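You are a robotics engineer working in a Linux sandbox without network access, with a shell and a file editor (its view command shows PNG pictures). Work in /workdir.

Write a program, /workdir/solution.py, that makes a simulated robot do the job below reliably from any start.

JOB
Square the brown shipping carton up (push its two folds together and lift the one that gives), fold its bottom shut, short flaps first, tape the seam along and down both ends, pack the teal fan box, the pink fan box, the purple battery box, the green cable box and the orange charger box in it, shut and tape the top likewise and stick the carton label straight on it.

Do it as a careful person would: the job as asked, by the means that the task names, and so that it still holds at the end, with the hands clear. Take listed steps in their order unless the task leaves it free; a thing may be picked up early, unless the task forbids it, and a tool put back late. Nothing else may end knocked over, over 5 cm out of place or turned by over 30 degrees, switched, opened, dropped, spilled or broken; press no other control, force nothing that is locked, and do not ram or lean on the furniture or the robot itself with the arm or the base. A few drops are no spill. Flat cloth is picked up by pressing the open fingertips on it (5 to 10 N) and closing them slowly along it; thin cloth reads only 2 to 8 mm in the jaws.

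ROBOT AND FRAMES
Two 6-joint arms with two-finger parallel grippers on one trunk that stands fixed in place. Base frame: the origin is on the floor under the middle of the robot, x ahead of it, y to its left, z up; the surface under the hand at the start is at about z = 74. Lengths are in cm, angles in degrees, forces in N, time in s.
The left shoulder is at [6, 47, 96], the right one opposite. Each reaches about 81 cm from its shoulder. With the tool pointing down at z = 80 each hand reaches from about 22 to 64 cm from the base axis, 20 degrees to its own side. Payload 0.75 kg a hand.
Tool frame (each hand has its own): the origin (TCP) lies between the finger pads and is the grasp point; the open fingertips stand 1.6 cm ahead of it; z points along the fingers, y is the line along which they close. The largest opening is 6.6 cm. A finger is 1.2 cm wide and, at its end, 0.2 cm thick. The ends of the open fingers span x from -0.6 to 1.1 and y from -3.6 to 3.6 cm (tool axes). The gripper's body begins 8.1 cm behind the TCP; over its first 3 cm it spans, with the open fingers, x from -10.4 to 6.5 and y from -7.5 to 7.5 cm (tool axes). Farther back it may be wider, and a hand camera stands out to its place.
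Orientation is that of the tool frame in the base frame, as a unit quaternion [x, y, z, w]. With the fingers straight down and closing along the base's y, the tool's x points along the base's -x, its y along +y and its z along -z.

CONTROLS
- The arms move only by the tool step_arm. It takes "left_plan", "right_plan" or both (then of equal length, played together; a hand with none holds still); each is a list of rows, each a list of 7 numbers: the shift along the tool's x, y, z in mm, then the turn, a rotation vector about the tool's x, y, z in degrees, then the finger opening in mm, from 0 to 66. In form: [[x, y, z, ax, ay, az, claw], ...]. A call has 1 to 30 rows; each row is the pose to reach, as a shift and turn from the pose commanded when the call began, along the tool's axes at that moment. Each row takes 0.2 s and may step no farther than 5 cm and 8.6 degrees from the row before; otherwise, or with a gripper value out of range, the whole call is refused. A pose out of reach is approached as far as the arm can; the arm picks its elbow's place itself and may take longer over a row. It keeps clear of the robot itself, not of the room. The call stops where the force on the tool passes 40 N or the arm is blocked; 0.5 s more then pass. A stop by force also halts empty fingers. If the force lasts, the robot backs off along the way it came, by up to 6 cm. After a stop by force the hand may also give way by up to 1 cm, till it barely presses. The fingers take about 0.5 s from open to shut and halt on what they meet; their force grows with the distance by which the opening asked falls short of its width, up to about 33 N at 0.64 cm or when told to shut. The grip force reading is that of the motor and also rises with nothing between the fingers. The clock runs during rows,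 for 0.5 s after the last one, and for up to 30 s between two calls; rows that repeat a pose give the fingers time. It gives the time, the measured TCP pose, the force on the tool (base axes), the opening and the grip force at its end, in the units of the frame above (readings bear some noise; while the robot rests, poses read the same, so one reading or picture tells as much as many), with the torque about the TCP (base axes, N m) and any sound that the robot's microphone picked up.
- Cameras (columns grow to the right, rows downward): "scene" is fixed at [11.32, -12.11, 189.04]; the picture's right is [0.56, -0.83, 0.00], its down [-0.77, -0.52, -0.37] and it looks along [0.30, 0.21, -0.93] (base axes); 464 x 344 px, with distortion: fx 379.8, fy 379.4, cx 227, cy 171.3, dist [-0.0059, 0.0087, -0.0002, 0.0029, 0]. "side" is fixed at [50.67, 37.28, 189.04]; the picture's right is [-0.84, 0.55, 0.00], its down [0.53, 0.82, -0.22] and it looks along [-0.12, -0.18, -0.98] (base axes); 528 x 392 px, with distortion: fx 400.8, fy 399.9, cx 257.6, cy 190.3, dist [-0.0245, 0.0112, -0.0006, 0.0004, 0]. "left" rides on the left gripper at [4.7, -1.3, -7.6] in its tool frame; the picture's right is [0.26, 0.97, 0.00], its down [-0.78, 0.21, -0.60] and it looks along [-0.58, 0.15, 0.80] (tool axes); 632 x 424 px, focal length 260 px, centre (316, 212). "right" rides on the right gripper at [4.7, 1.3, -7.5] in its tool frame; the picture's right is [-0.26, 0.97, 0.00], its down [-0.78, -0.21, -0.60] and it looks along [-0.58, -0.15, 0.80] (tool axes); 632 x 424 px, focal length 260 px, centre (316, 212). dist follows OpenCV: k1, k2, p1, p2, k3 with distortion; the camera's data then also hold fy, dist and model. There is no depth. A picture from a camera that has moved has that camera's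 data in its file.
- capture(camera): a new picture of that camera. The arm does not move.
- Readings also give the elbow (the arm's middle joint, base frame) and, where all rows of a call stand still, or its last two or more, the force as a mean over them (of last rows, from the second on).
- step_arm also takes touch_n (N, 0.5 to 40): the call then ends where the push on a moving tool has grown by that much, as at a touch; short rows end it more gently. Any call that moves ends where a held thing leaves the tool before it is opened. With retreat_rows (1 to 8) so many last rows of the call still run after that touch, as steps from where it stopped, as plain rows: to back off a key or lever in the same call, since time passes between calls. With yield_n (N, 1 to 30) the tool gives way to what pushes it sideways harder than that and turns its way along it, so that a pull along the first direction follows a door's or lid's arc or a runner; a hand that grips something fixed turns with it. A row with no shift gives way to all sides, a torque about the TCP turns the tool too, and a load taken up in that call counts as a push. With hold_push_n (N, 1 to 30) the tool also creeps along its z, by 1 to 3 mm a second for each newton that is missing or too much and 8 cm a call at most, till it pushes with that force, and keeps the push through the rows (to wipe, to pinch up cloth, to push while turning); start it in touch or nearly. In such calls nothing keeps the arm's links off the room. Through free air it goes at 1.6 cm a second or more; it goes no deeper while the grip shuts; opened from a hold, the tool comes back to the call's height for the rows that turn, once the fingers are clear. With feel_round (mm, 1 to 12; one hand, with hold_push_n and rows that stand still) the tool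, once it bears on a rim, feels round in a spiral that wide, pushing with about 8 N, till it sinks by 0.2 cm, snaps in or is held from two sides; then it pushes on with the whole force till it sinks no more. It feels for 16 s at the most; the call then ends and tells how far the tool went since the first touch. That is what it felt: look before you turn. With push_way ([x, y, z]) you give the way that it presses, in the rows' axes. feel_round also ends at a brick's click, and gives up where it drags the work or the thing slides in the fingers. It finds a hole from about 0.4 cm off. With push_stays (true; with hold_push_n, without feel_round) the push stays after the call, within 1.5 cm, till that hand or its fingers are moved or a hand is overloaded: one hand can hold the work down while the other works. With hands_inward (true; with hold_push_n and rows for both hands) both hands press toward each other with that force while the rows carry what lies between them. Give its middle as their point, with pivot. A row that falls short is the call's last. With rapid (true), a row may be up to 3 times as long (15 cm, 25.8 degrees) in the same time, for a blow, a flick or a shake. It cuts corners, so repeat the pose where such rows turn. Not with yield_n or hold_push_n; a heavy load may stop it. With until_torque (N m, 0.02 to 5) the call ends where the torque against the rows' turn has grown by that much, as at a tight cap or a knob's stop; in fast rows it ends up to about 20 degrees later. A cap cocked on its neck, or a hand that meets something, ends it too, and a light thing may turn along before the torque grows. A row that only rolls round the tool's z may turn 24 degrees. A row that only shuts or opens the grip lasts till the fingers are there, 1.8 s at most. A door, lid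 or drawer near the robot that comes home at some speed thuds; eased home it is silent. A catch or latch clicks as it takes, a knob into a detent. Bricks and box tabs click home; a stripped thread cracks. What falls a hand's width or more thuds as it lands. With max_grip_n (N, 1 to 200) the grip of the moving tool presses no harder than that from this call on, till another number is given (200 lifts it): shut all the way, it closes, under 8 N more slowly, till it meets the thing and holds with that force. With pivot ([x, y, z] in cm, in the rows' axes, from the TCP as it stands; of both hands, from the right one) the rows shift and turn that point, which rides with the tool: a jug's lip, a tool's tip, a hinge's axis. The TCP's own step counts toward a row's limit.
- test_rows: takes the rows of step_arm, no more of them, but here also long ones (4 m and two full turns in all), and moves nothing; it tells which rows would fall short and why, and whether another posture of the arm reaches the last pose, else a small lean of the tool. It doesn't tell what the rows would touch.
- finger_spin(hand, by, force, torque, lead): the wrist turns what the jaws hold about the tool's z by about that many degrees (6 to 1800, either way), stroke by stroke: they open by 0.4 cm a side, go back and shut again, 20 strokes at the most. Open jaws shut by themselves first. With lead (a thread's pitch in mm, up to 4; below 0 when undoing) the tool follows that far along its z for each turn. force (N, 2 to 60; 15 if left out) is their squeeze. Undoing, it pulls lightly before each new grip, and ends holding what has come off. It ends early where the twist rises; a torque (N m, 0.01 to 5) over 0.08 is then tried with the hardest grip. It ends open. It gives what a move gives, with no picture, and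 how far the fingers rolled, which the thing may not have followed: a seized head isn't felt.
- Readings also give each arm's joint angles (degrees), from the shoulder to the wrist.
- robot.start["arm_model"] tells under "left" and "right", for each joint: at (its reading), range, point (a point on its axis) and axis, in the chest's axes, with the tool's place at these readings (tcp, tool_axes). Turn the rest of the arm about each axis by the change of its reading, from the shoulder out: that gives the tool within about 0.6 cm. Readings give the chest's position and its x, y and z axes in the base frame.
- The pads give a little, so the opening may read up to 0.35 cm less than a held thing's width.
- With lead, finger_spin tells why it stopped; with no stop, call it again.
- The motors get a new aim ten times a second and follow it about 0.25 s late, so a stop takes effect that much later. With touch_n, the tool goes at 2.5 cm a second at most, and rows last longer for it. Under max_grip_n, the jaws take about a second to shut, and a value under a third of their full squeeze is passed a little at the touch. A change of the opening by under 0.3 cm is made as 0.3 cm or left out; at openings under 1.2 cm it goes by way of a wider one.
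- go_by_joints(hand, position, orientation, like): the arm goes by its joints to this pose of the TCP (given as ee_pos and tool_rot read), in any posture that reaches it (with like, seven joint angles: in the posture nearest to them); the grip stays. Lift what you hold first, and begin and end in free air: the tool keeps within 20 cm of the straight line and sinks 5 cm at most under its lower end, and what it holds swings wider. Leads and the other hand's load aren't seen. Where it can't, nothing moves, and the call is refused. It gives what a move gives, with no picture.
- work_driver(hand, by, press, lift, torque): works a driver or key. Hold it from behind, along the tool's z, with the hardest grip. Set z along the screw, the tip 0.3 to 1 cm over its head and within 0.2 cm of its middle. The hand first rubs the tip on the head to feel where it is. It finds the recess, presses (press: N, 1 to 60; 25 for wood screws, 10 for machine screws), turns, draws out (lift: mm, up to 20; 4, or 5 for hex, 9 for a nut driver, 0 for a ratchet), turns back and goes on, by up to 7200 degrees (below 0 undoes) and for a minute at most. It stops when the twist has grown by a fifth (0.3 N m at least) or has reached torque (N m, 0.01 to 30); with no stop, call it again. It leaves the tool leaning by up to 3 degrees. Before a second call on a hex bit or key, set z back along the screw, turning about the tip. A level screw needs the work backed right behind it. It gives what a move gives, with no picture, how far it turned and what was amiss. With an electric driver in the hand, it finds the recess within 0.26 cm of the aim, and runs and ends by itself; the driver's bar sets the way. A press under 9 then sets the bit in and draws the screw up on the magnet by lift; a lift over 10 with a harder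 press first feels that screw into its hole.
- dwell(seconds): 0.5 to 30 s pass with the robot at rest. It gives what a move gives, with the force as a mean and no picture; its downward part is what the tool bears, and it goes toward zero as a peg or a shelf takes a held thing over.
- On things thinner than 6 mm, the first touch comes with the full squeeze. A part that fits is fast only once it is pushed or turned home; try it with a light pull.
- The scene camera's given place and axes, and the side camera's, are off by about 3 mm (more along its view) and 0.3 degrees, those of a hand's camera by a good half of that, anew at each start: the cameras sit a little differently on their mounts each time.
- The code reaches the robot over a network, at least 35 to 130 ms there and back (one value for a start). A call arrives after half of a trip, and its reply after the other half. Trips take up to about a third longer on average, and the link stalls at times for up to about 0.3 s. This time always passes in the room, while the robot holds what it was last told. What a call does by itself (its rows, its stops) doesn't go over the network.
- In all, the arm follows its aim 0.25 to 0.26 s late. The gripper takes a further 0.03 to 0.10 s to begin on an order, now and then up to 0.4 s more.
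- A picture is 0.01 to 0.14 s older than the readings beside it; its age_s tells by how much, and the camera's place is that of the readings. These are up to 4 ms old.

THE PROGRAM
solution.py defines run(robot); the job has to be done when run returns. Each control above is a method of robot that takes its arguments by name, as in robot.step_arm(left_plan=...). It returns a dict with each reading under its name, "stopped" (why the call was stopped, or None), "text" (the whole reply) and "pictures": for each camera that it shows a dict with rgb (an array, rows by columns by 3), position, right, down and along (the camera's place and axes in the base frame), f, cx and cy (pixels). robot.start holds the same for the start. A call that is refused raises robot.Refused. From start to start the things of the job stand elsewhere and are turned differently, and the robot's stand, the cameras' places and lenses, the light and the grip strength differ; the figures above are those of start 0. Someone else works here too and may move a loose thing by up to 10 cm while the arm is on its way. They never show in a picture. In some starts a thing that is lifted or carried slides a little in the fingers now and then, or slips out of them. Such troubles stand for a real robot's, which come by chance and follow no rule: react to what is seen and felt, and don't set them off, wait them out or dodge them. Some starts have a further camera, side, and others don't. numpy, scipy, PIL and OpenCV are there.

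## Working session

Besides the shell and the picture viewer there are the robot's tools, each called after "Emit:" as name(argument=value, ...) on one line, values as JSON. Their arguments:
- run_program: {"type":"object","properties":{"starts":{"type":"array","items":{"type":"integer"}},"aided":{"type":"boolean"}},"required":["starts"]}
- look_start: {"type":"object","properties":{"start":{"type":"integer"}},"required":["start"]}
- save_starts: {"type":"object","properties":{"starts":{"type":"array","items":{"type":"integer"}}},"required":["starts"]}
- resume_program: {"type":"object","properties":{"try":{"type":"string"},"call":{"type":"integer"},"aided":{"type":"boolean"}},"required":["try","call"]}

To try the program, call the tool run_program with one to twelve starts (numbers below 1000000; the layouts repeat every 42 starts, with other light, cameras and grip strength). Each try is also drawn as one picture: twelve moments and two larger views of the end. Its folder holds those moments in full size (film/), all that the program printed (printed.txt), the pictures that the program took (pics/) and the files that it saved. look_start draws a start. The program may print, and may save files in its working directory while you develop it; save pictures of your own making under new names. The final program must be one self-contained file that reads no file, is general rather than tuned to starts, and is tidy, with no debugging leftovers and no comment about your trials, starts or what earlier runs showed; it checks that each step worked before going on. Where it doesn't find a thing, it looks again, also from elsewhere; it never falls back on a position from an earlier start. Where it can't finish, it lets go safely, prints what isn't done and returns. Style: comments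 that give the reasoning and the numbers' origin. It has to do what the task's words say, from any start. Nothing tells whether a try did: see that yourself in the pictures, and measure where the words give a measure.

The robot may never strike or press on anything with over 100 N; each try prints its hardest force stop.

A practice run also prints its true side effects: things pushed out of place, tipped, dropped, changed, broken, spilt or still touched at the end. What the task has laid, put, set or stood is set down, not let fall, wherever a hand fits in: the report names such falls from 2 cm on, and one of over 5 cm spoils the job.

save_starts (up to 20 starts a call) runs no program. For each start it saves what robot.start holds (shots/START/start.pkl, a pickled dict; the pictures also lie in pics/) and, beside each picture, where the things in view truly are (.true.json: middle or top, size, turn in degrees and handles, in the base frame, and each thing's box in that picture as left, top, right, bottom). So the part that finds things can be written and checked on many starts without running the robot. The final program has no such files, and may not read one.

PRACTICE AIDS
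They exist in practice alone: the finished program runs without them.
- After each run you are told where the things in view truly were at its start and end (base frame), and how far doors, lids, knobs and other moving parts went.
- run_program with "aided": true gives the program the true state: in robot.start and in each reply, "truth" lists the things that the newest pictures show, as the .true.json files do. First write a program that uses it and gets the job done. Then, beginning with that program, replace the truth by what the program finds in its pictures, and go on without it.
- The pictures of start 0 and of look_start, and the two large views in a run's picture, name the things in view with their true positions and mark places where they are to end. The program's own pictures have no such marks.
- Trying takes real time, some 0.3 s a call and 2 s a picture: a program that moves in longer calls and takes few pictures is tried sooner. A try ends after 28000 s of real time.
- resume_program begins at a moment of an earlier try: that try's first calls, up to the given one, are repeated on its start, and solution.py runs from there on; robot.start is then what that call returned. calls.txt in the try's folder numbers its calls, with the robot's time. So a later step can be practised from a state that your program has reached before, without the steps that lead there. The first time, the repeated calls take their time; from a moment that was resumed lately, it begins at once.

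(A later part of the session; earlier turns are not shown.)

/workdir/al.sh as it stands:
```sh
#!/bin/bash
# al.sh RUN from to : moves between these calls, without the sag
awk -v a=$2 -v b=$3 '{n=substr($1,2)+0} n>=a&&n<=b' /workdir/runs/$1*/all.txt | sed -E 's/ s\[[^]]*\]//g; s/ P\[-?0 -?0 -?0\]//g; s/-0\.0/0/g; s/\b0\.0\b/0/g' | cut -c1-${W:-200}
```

```bash
cd /workdir && for s in 5 6 8 9; do echo $s; grep "^#.* go:" runs/129_start$s/log.txt | sed -E 's/ o6\.[56]//g; s/ (label|carton)\[.*//; s/-0\.0/0/g; s/\b0\.0\b/0/g; s/ go:[0-9]+//' | cut -c1-150; done; ./al.sh 129_start4 104 125
```

```text
5
#193 L e[0.1 -0.2 0.1] F[1 -0 2] R e[-0.3 0.1 0] F[1 0 1] | C[42.0 7.4 88.1]90/90
#194 L e[0.1 -0.2 0.1] F[-1 0 3] R e[-0.2 -0.2 -0.3] F[-2 -2 2] | C[42.0 7.4 88.1]90/90 btf7
#195 L e[-0.2 -0.2 -0.2] F[-1 12 0] R e[-0.2 0.2 0.1] F[-0 -13 -2] | C[42.1 7.4 88.2]90/90 btf6
#196 L e[-0.1 -0.1 -0.2] F[2 10 -5] R e[-0.1 0.2 -0.1] F[2 -6 -5] | C[41.9 7.4 88.1]90/81 btf6
#197 L e[0 0.2 -0.1] F[-4 12 1] R e[0.2 -0.1 -0.1] F[-4 -13 2] | C[36.7 3.9 77.0]90/8 btf6
#198 L e[0.2 0.1 0.5] F[-4 11 8] R e[0.5 -0.1 0.9] F[-4 -13 11] | C[37.5 4.2 74.7]90/6 btf6
#199 L e[0 -0.1 -0.4] F[3 -1 -5] R e[0 0.2 -0.2] F[4 3 -4] | C[38.0 4.2 74.3]90/2
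#200 L e[0 0.3 -0.3] F[-0 -1 -2] R e[0.1 0 -0.3] F[-0 -1 -2] | C[38.0 4.2 74.3]90/2 btf6
6
#231 L e[0.2 -0.1 0.2] F[1 -1 2] R e[0.5 -0.1 0.4] F[0 0 1] | C[44.1 3.9 88.1]88/90
#232 L e[0 -0.1 0.1] F[-3 0 2] R e[0.1 0 -0.1] F[-1 -0 1] | C[44.1 3.9 88.1]88/90
#233 L e[0 0 0] F[-1 14 2] R e[-0.1 0.2 0.2] F[-3 -16 -1] | C[44.3 3.9 88.2]87/90
#234 L e[0.2 0 -0.1] F[3 12 -4] R e[-0.1 0.2 -0.2] F[2 -10 -6] | C[44.1 3.8 88.0]87/80
#235 L e[0.2 0.3 -0.2] F[-4 12 1] R e[0.3 -0.2 0] F[-3 -13 1] | C[35.9 3.8 77.0]90/10
#236 L e[0.5 0.3 0.8] F[-5 11 10] R e[0.6 -0.1 1.1] F[-5 -14 9] | C[36.7 4.1 74.9]90/8
#237 L e[0.2 -0.1 -0.2] F[4 -1 -4] R e[0.1 0.2 -0.2] F[4 2 -4] | C[37.4 4.1 74.2]89/0
#238 L e[-0.1 0.4 -0.4] F[0 -0 -3] R e[0 -0.2 -0.2] F[0 0 -3] | C[37.4 4.1 74.2]89/0
8
#226 L e[0.1 -0.1 0] F[1 -0 2] R e[0.2 0 -0.1] F[0 1 3] | C[43.6 4.1 88.1]88/90
#227 L e[-0.1 -0.2 0.1] F[-2 1 2] R e[0.1 -0.1 -0.1] F[-1 -2 2] | C[43.6 4.1 88.1]88/90
#228 L e[0.1 0.1 -0.1] F[-2 15 1] R e[0.2 -0.2 0] F[-2 -17 -2] | C[43.8 4.3 88.2]87/90
#229 L e[0.3 0.2 -0.2] F[3 13 -4] R e[0.2 -0.1 -0.4] F[2 -13 -6] | C[43.9 4.2 90.6]87/89
#230 L e[0.4 0.5 -0.1] F[-3 13 1] R e[0.5 -0.4 0] F[-4 -15 1] | C[40.0 4.4 76.8]90/2
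#231 L e[0.8 0.3 0.9] F[-3 12 11] R e[0.9 -0.4 0.5] F[-1 -13 7] | C[39.9 4.7 74.2]90/0
#232 L e[0.1 0.1 -0.2] F[4 -0 -4] R e[0.1 0.1 -0.3] F[3 1 -4] | C[39.8 4.7 74.2]90/0
#233 L e[0 0.2 0] F[-0 -0 -3] R e[-0.2 0.1 -0.2] F[1 0 -4] | C[39.8 4.7 74.2]90/0
9
#246 L e[-0.1 -0.3 -0.1] F[1 1 2] R e[0.3 0 -0.2] F[0 1 1] | C[49.5 3.9 88.1]88/90
#247 L e[0.1 0 -0.2] F[-2 1 2] R e[-0.2 0.2 0] F[-2 -1 2] | C[49.5 3.9 88.1]88/90
#248 L e[0 -0.1 0] F[-2 12 2] R e[0.1 0 0.2] F[-2 -13 0] | C[49.6 3.9 88.2]87/90
#249 L e[-0.2 -0.1 -0.2] F[4 7 -5] R e[0 0 -0.4] F[3 -7 -4] | C[49.3 4.0 88.2]88/82
#250 L e[0 0.1 -0.1] F[-3 12 1] R e[0.4 -0.4 -0.1] F[-4 -13 1] | C[30.5 3.7 79.1]91/29
#251 L e[0.6 0.1 0.5] F[-1 9 7] R e[1.0 -0.4 0.6] F[-2 -10 8] | C[30.7 3.9 76.7]90/30
#252 L e[0.1 0 -0.1] F[4 -1 -4] R e[0.4 -0.2 -0.4] F[3 1 -4] | C[30.5 3.9 76.1]90/23
#253 L e[-0.2 0 -0.2] F[0 -1 -3] R e[-0.3 0 -0.2] F[0 -0 -2] | C[30.5 3.9 76.1]90/23 btf1
#105 roll:1444 R p[33.8 8.9 96.4] e[0.1 0 -0.1] F[8 -4 0] o2.16
#106 roll:1444 R p[31.2 6.3 93.8] e[-2.1 1.4 0.1] P[0 -2 -8] F[2 4 7] o2.27
#107 roll:1444 R p[32.9 -7.3 93.5] e[-1.6 1.3 -0.2] P[0 -1 -8] F[4 3 4] o2.27
#108 roll:1444 R p[34.3 -8.9 94.6] e[-1.0 1.1 -0.3] P[0 -2 -1] F[-0 0 -2] o2.16
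#109 roll:1444 R p[37.1 -7.4 94.5] e[2.2 0.2 2.4] P[-1 6 -3] F[3 -26 18] o2.21
#110 roll:1444 R p[37.3 -7.3 90.6] e[2.4 0.3 2.7] P[-1 6 -3] F[1 -28 18] o2.27
#111 roll:1444 R p[37.0 -7.9 91.8] e[1.8 2.3 4.4] P[-0 3 -2] F[-0 -16 21] o2.24
#112 roll:1444 R p[34.4 -15.2 87.3] e[-1.6 1.7 -0.1] F[5 3 -3] o2.19
#113 return_gun:1395 R p[34.9 -15.8 87.6] e[-1.0 1.1 0.2] F[-4 -3 -7] o2.19
#114 put_gun:1381 R p[25.9 -29.6 105.8] e[0.2 0 0.4] F[4 3 -3] o2.19
#115 put_gun:1382 R p[35.6 -27.4 97.0] e[-0.4 0.4 0.1] F[-0 1 -1] o2.16
#116 put_gun:1384 R p[34.3 -27.9 91.4] e[0 0 0] F[-1 0 1] o2.16
#121 back_off:1754 L p[38.0 11.9 94.1] e[0.7 0.6 0.6] P[-0 -0 -12] F[0 0 2] o6.59
#122 back_off:1756 L p[34.6 17.0 101.1] e[0 0 0.4] F[1 0 -3] o6.59
#123 lift:1574 L p[34.6 17.0 101.2] e[0 -0.1 0.5] F[0 -1 -2] o6.59
#124 back_off:1754 R p[34.3 -27.8 91.5] e[0.1 0.1 0.1] F[-1 0 -0] o3.32
#125 back_off:1756 R p[32.1 -28.5 93.9] e[0 0 0] F[-0 1 -1] o2.65
```

View /workdir/runs/129_start4/fail120.png

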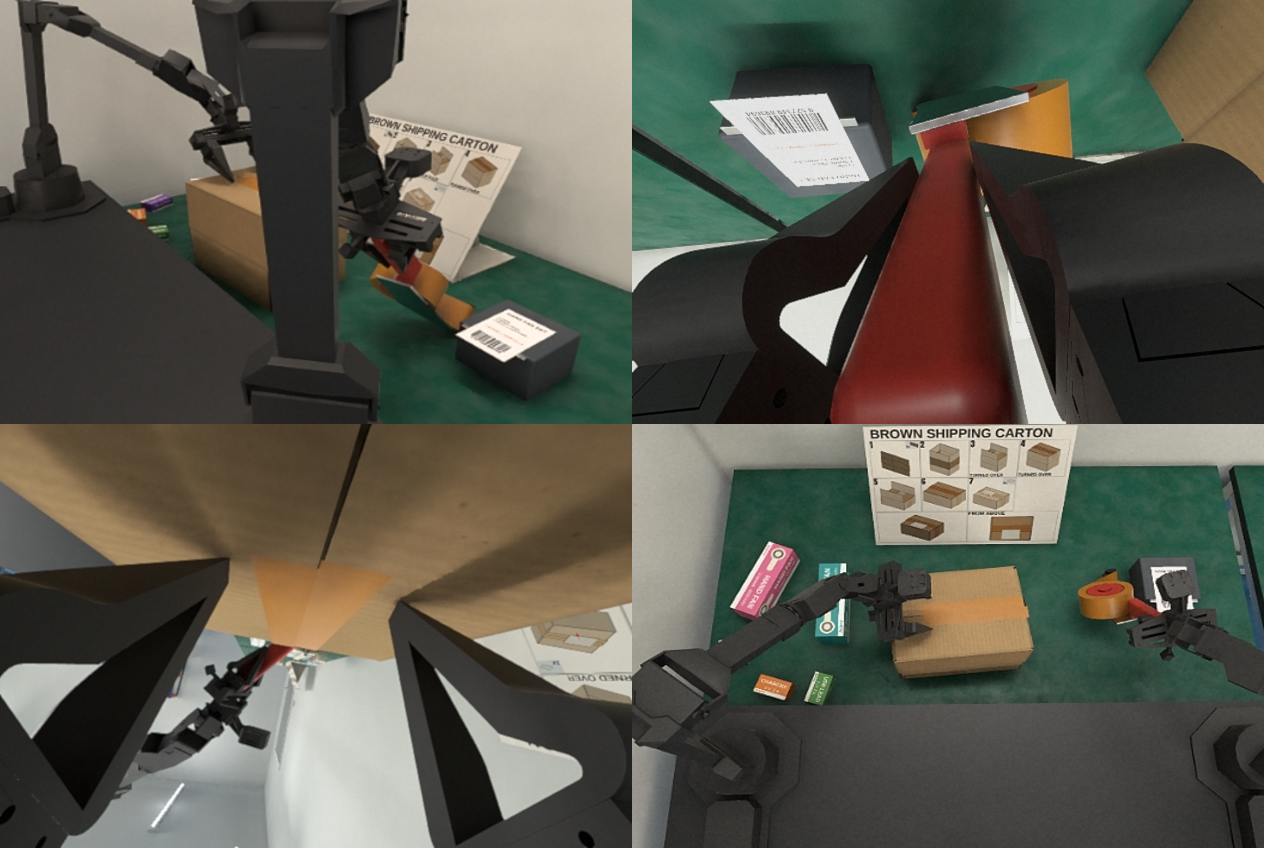

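```bash
cd /workdir; wc -l src/*.py; cat src/1_arms.py; cat src/A_run.py
```

```text
  380 src/1_arms.py
  290 src/2_eyes.py
  131 src/3_things.py
  133 src/4_bench.py
  304 src/5_carton.py
   88 src/6_flaps.py
  162 src/7_tape.py
  139 src/8_pack.py
  104 src/9_label.py
   69 src/A_run.py
 1800 total
"""Squares, tapes, packs, shuts and labels the shipping carton.

Lengths are in cm, angles in degrees, forces in N, all in the base frame unless said otherwise.
"""
import itertools
from dataclasses import dataclass, field, replace
from functools import cached_property

import cv2
import numpy as np
from scipy.optimize import minimize
from scipy.spatial.transform import Rotation


class Trouble(Exception):
    """A step that cannot be finished."""


# ---------------------------------------------------------------------------------------------
# Geometry
# ---------------------------------------------------------------------------------------------

X, Y, Z = np.eye(3)
TABLE = 74.0


def vec(*values):
    return np.array(values, float)


def unit(v):
    return v / np.linalg.norm(v)


def turned(rotvec):
    """The rotation matrix of a rotation vector in degrees."""
    return cv2.Rodrigues(np.radians(np.asarray(rotvec, float)))[0]


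def rot(axis, degrees):
    return turned(axis * degrees)


def rotvec(matrix):
    return Rotation.from_matrix(matrix).as_rotvec(degrees=True)


def sin(degrees):
    return np.sin(np.radians(degrees))


def cos(degrees):
    return np.cos(np.radians(degrees))


def wrap(degrees, period=360):
    return (degrees + period / 2) % period - period / 2


def heading(v):
    return np.degrees(np.arctan2(v[1], v[0]))


@dataclass(frozen=True)
class Place:
    """A level frame on the table. Called with (x, y, height) it gives that point in the base frame."""
    x: float
    y: float
    yaw: float = 0.0

    @property
    def axes(self):
        return rot(Z, self.yaw)

    def __call__(self, x=0.0, y=0.0, z=0.0):
        return vec(self.x, self.y, TABLE) + self.axes @ vec(x, y, z)

    def local(self, points):
        return (points - self()) @ self.axes

    def moved(self, x=0.0, y=0.0, yaw=0.0):
        return Place(*self(x, y)[:2], self.yaw + yaw)

    def toward(self, other, share):
        return Place(*(a + (b - a) * share for a, b in zip(vars(self).values(), vars(other).values())))

    def distance(self, other):
        return np.hypot(self.x - other.x, self.y - other.y)


# ---------------------------------------------------------------------------------------------
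# The arms
# ---------------------------------------------------------------------------------------------

# Links and joint ranges as robot.start["arm_model"] gives them. Its third joint never moves.
UPPER_ARM, UPPER_ARM_LEAN, FOREARM, HAND = 30.594, 11.31, 30.0, 20.0
JOINT_RANGE = np.array([[-175, 175], [-104, 70], [2, 178], [-175, 175], [-105, 126], [-175, 175]])
LEVEL = np.column_stack([-Z, Y, X])  # the tool pointing ahead, its small camera underneath

# The joints are springs with friction: N m per radian, from how far they give under a known push,
# and the degrees by which each stays behind its aim.
STIFFNESS = vec(77, 265, 260, 44, 96, 10)
FRICTION_LAG = vec(0.17, 0.55, 0.27, 0.12, 0.2, 0.22)

TCP = vec(0, 0, 0)
TIP = vec(0, 0, 1.7)  # the fingertips, in the tool's axes
OPEN = 6.6


def pointing(azimuth, dip, roll=0):
    """Tool axes: pointing to that azimuth and so far below level. At roll 0 the fingers close level."""
    return rot(Z, azimuth) @ rot(Y, dip) @ LEVEL @ rot(Z, roll)


DOWN = pointing(0, 90)


@dataclass(frozen=True)
class Way:
    """A station on a hand's path: the point `at` of the tool stands at `point` and pushes with `push`."""
    point: np.ndarray
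    axes: np.ndarray
    claw: float = None
    push: np.ndarray = field(default_factory=lambda: np.zeros(3))
    at: np.ndarray = field(default_factory=TIP.copy)
    cocked: bool = False  # the wrist bent upward; it starts bent downward

    @property
    def tcp(self):
        return self.point - self.axes @ self.at

    def shifted(self, by, **changes):
        return replace(self, point=self.point + by, **changes)

    def backed(self, by, **changes):
        return self.shifted(-by * self.axes[:, 2], **changes)

    def toward(self, other, share):
        """On the straight way to the other station, turning about that one's tool point."""
        start = self.tcp + self.axes @ other.at
        return replace(other, point=start + (other.point - start) * share,
                       axes=self.axes @ turned(rotvec(self.axes.T @ other.axes) * share),
                       push=self.push + (other.push - self.push) * share)


class Arm:
    """One arm. Its poses are true ones: the readings with the joints' offsets put right."""

    def __init__(self, name):
        self.name = name
        self.side = 1 if name == "left" else -1  # the sign of y on this arm's side
        self.shoulder = vec(6, 47 * self.side, 96)
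        self.offset = np.zeros(6)  # true minus read joint angles
        self.mount = np.zeros(6)   # shift and turn of the camera on the hand
        self.sag = np.zeros(6)     # where the joints come to rest in free air, less their aim
        self.sense = np.zeros(6)   # the way each joint last turned
        self.load = None           # weight and centre (tool axes) of a heavy thing in the hand

    def read(self, reply):
        self.angles = np.delete(reply[self.name + "_joint angles"], 2)
        self.reading = (vec(*reply[self.name + "_ee_pos"]),
                        Rotation.from_quat(reply[self.name + "_tool_rot"]).as_matrix())
        self.opening = reply[self.name + "_opening"]
        self.force = vec(*reply[self.name + "_ft_force"])

    def restart(self, claw):
        """Goes on from where the arm stands, as the robot does after a stop."""
        self.sent = self.reading
        self.command = self.angles.astype(float)
        self.aim = self.wanted = self.angles + self.offset
        self.sense = np.zeros(6)
        self.way = replace(self.here(), claw=claw)

    def here(self, at=TIP):
        tcp, axes = self.forward(self.angles + self.offset)
        return Way(tcp + axes @ at, axes, at=at, cocked=self.angles[4] + self.offset[4] < 0)

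    def chain(self, q):
        """Each joint's axis and a point on it, and the tool's axes."""
        m = -self.side
        base = rot(Z, m * q[0])
        elbow = self.shoulder + base @ rot(Y, q[1] + UPPER_ARM_LEAN) @ Z * UPPER_ARM
        fore = base @ rot(Y, q[1] + q[2] - 90)
        wrist = elbow + fore @ X * FOREARM
        rolled = fore @ rot(X, m * q[3])
        tool = rolled @ rot(Y, q[4]) @ rot(X, m * q[5]) @ LEVEL
        axes = np.array([m * Z, base @ Y, base @ Y, m * fore @ X, rolled @ Y, m * tool @ Z])
        return axes, np.array([self.shoulder, self.shoulder, elbow, wrist, wrist, wrist]), tool

    def forward(self, q):
        _, points, tool = self.chain(q)
        return points[-1] + tool @ Z * HAND, tool

    def solve(self, way, spare=1.0, joints=6):
        """The station's joint angles; None if one of the first `joints` has under 4 degrees times `spare` left."""
        m = -self.side
        wrist = way.tcp - way.axes @ Z * HAND - self.shoulder
        out, span = np.hypot(*wrist[:2]), np.linalg.norm(wrist)
        if not 8 < span < UPPER_ARM + FOREARM - 0.2 * spare:
            return None
        rise = np.degrees(np.arctan2(wrist[2], out)
                          + np.arccos((UPPER_ARM ** 2 + span ** 2 - FOREARM ** 2) / (2 * UPPER_ARM * span)))
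        slope = np.degrees(np.arctan2(wrist[2] - UPPER_ARM * sin(rise), out - UPPER_ARM * cos(rise)))
        w = (rot(Z, heading(wrist)) @ rot(Y, -slope)).T @ way.axes @ LEVEL.T
        shoulder = 90 - rise - UPPER_ARM_LEAN
        q = vec(m * heading(wrist), shoulder, 90 - shoulder - slope, m * heading((-w[2, 0], w[1, 0])),
                np.degrees(np.arccos(np.clip(w[0, 0], -1, 1))), m * heading((w[0, 2], w[0, 1])))
        if way.cocked:
            q[3:] = wrap(q[3] + 180), -q[4], wrap(q[5] + 180)
        inside = (q > JOINT_RANGE[:, 0] + 4 * spare) & (q < JOINT_RANGE[:, 1] - 4 * spare)
        return q if inside[:joints].all() else None

    def joints(self, way):
        q = self.solve(way)
        if q is None:
            raise Trouble(f"the {self.name} hand does not reach {np.round(way.point)}")
        return q

    def reaching(self, way):
        """The station with the tool leaned away from the shoulder as far as the arm's length asks."""
        axis = unit(np.cross(way.point - self.shoulder, Z))
        leaned = (replace(way, axes=rot(axis, lean) @ way.axes) for lean in range(0, 45, 4))
        return next((station for station in leaned if self.solve(station, spare=4, joints=2) is not None), way)

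    def give(self, q, way):
        """The degrees by which the joints must be aimed beyond q for the push and the load."""
        axes, points, tool = self.chain(q)
        tcp = points[-1] + tool @ Z * HAND
        forces = [(way.push, way.at)] + ([(self.load[0] * Z, self.load[1])] if self.load else [])
        torque = sum((np.cross(tcp + tool @ at - points, f) * axes).sum(1) / 100 for f, at in forces)
        return np.degrees(torque / STIFFNESS)

    def asked(self, way):
        """About the angles that are asked for at this station; by these the robot keeps clear of itself."""
        return self.joints(way) - self.offset - self.sag

    def command_for(self, q, way):
        """The joint angles to ask for, so that the joints truly get to q."""
        wanted = q + self.give(q, way) - self.sag
        change = wanted - self.wanted
        self.sense = np.where(np.abs(change) > 0.02, np.sign(change), self.sense)
        self.aim, self.way, self.wanted = q, way, wanted
        return wanted + FRICTION_LAG * self.sense - self.offset


class Arms:
    """Moves both arms along stations, in rows that step_arm takes."""

    ROW_SHIFT, ROW_TURN, ROWS = 4.8, 8.3, 30  # a little under the limits of step_arm

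    def __init__(self, robot):
        self.robot = robot
        self.left, self.right = self.both = Arm("left"), Arm("right")
        self.heard = []
        self.take(robot.start)
        for arm in self.both:
            arm.restart(min(arm.opening, OPEN))

    def take(self, reply):
        # A row that falls short shifts all later ones, so it counts as a stop.
        self.stopped = reply["stopped"] or next((key for key in reply if "out of reach" in key), None)
        self.heard += [str(value) for key, value in reply.items() if "heard" in key]
        for arm in self.both:
            arm.read(reply)
            if reply["stopped"]:  # it sets the commanded poses of both hands to the measured ones
                arm.sent, arm.command = arm.reading, arm.angles

    def go_by_joints(self, arm, pose, angles):
        self.take(self.robot.go_by_joints(
            hand=arm.name, position=pose[0].tolist(), orientation=Rotation.from_matrix(pose[1]).as_quat().tolist(),
            like=np.insert(angles, 2, 0).tolist()))
        arm.restart(arm.way.claw)
        if not self.stopped:
            arm.sent, arm.command = pose, angles

    def zero(self, *arms):
        """Rows count from a commanded pose that no reading shows; go_by_joints sets it outright."""
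        for arm in arms:
            self.go_by_joints(arm, arm.reading, arm.angles)

    def move(self, paths, step=3.0, turn=7.0, hold=0, swing=False, touching=False, **options):
        """Takes each arm of `paths` through its stations, at `step` cm and `turn` degrees a row.

        With `swing` the joints turn evenly instead of the tool going straight. Unless a hand pushes
        or is `touching`, what it falls short at the end is made good in the moves that follow.
        """
        paths = {arm: path if isinstance(path, list) else [path] for arm, path in paths.items()}
        commands = {arm: [] for arm in paths}
        for arm, path in paths.items():
            if path[0].cocked != arm.way.cocked:  # rows do not take the wrist through its straight position
                angles = arm.asked(path[0])
                self.go_by_joints(arm, arm.forward(angles), angles)
        for leg in range(max(map(len, paths.values()))):
            ends, count = {}, 1
            for arm, path in paths.items():
                end = path[min(leg, len(path) - 1)]
                end = replace(end, claw=arm.way.claw) if end.claw is None else end
                ends[arm] = arm.way, arm.aim, end, arm.joints(end)
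                count = max(count, np.linalg.norm(end.point - arm.way.toward(end, 0).point) / step,
                            np.linalg.norm(rotvec(arm.way.axes.T @ end.axes)) / turn,
                            np.linalg.norm(end.push - arm.way.push) / 4,
                            np.abs(ends[arm][3] - arm.aim).max() / 14)
            count = int(np.ceil(count - 1e-6))
            for arm, (start, q_start, end, q_end) in ends.items():
                for share in np.arange(1, count + 1) / count:
                    way = start.toward(end, share)
                    q = q_start + (q_end - q_start) * share if swing else arm.joints(way)
                    commands[arm].append((arm.command_for(q, way), way.claw))
        self.play({arm: rows + rows[-1:] * hold for arm, rows in commands.items()}, **options)
        for arm in paths:
            if not (self.stopped or touching or arm.way.push.any()):
                arm.sag += 0.8 * np.clip(arm.angles + arm.offset - arm.aim, -1.5, 1.5)
        if self.stopped and "as much as was asked" not in self.stopped:
            why = self.stopped
            if "out of reach" in why:
                self.zero(*paths)
            raise Trouble(f"the arm was stopped: {why}")

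    def touch(self, arm, way, force, step):
        """Goes toward the station until the hand meets something, and tells how far above it that is.

        The joints' friction alone may stop it, so only a second stop at the same height counts.
        """
        height = np.inf
        for _ in range(5):
            self.move({arm: way}, step=step, touching=True, touch_n=force)
            before, height = height, (arm.here(way.at).point - way.point)[2]
            if not self.stopped or before - height < 0.15:
                break
        for other in self.both:
            if other.way.push.any():  # the stop has taken its push off
                self.move({other: other.way})
        return height

    def play(self, commands, **options):
        """Sends rows of joint angles and openings, split where a row would be too long."""
        rows = {arm: [] for arm in commands}
        for row in zip(*commands.values()):
            for count in itertools.count(1):
                parts = {arm: [arm.forward(arm.command + (q - arm.command) * k / count)
                               for k in range(1, count + 1)] for arm, (q, _) in zip(commands, row)}
                if count > 30 or all(self.short([(rows[arm] or [arm.sent])[-1]] + poses)
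                                     for arm, poses in parts.items()):
                    break
            for arm, (q, claw) in zip(commands, row):
                rows[arm] += [(*pose, claw) for pose in parts[arm]]
                arm.command = q
        for first in range(0, len(rows[arm]), self.ROWS):
            plans = {}
            for arm in commands:
                origin, axes = arm.sent
                chunk = rows[arm][first:first + self.ROWS]
                plans[arm.name + "_plan"] = [
                    np.r_[(p - origin) @ axes * 10, rotvec(axes.T @ r), claw * 10].tolist() for p, r, claw in chunk]
                arm.sent = chunk[-1][:2]
            self.take(self.robot.step_arm(**plans, **options))
            if self.stopped:
                for arm in commands:
                    arm.restart(arm.way.claw)
                return

    def short(self, poses):
        return all(np.linalg.norm(b[0] - a[0]) < self.ROW_SHIFT
                   and np.linalg.norm(rotvec(a[1].T @ b[1])) < self.ROW_TURN for a, b in zip(poses, poses[1:]))

    def settle(self, *arms, within=0.25):
        """Repeats the last station until the hands truly stand there."""
        for _ in range(3):
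            if all(np.linalg.norm(arm.here(arm.way.at).point - arm.way.point) < within for arm in arms):
                return
            self.move({arm: arm.way for arm in arms})

    def wait(self, seconds):
        self.take(self.robot.dwell(seconds=seconds))

    def grip(self, claw, *arms, **options):
        """Opens or shuts the fingers; such a row lasts until they are there."""
        for arm in arms:
            arm.way = replace(arm.way, claw=claw)
        self.take(self.robot.step_arm(**{arm.name + "_plan": [[0] * 6 + [claw * 10]] for arm in arms}, **options))


# ---------------------------------------------------------------------------------------------
# The job
# ---------------------------------------------------------------------------------------------

class Job(Labeller):

    def shut(self, top):
        self.crease_short_flaps(top - BOARD)
        self.fold_long_flaps(top - BOARD)

    def shut_top(self):
        self.boxes.clear()
        self.withdraw(*self.both)
        self.find_carton(OPEN_CARTON, *self.both)
        self.shut(TOP)

    def let_go(self):
        """Sets down what the hands hold and takes them back out of the way, as far as the arms allow."""
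        def back_off(arm):
            way = arm.here(TCP)
            self.arms.grip(max(arm.way.claw, min(arm.opening + 0.6, OPEN)), arm)
            steeper = rot(Y, 12 * max(way.axes[0, 2], 0)) @ way.axes  # backing level, it would meet the base plate
            self.move({arm: arm.reaching(way.backed(6, axes=steeper).shifted(Z))}, step=1.5, touching=True)
            self.lift(arm)

        actions = [self.return_gun, *(lambda arm=arm: back_off(arm) for arm in self.both), lambda: self.withdraw(*self.both)]
        for action in actions:
            try:
                action()
            except (Trouble, self.arms.robot.Refused) as trouble:
                print(f"While letting go, {trouble}.")

    def attempt(self, name, step):
        """Each step begins with a look at how things stand, so it can be begun anew."""
        for _ in range(3):
            try:
                step()
                return True
            except (Trouble, self.arms.robot.Refused) as trouble:
                print(f"While {name}, {trouble}.")
                self.let_go()
        return False

    def steps(self):
        return [("finding the things", self.survey),
                ("squaring the carton", self.square),
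                ("standing it bottom up", self.stand_on_head),
                ("folding the bottom shut", lambda: self.shut(BOTTOM)),
                ("taping the bottom to one end", lambda: self.first_strip(BOTTOM)),
                ("turning the carton round", lambda: self.turn_round(BOTTOM)),
                ("taping the bottom to the other end", lambda: self.second_strip(BOTTOM)),
                ("laying the carton over", self.lay_over),
                ("standing it upright", self.stand_upright),
                *((f"packing the {colour} box", lambda colour=colour: self.pack(colour)) for colour in BOXES),
                ("folding the top shut", self.shut_top),
                ("taping the top to one end", lambda: self.first_strip(TOP)),
                ("turning the carton round", lambda: self.turn_round(TOP)),
                ("taping the top to the other end", lambda: self.second_strip(TOP)),
                ("sticking the label on", self.stick_label)]


def run(robot):
    job = Job(robot)
    steps = job.steps()
    while steps and job.attempt(*steps[0]):
        del steps[0]
    print("Not done: " + "; ".join(name for name, _ in steps) + "." if steps else "The carton is packed and labelled.")
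```

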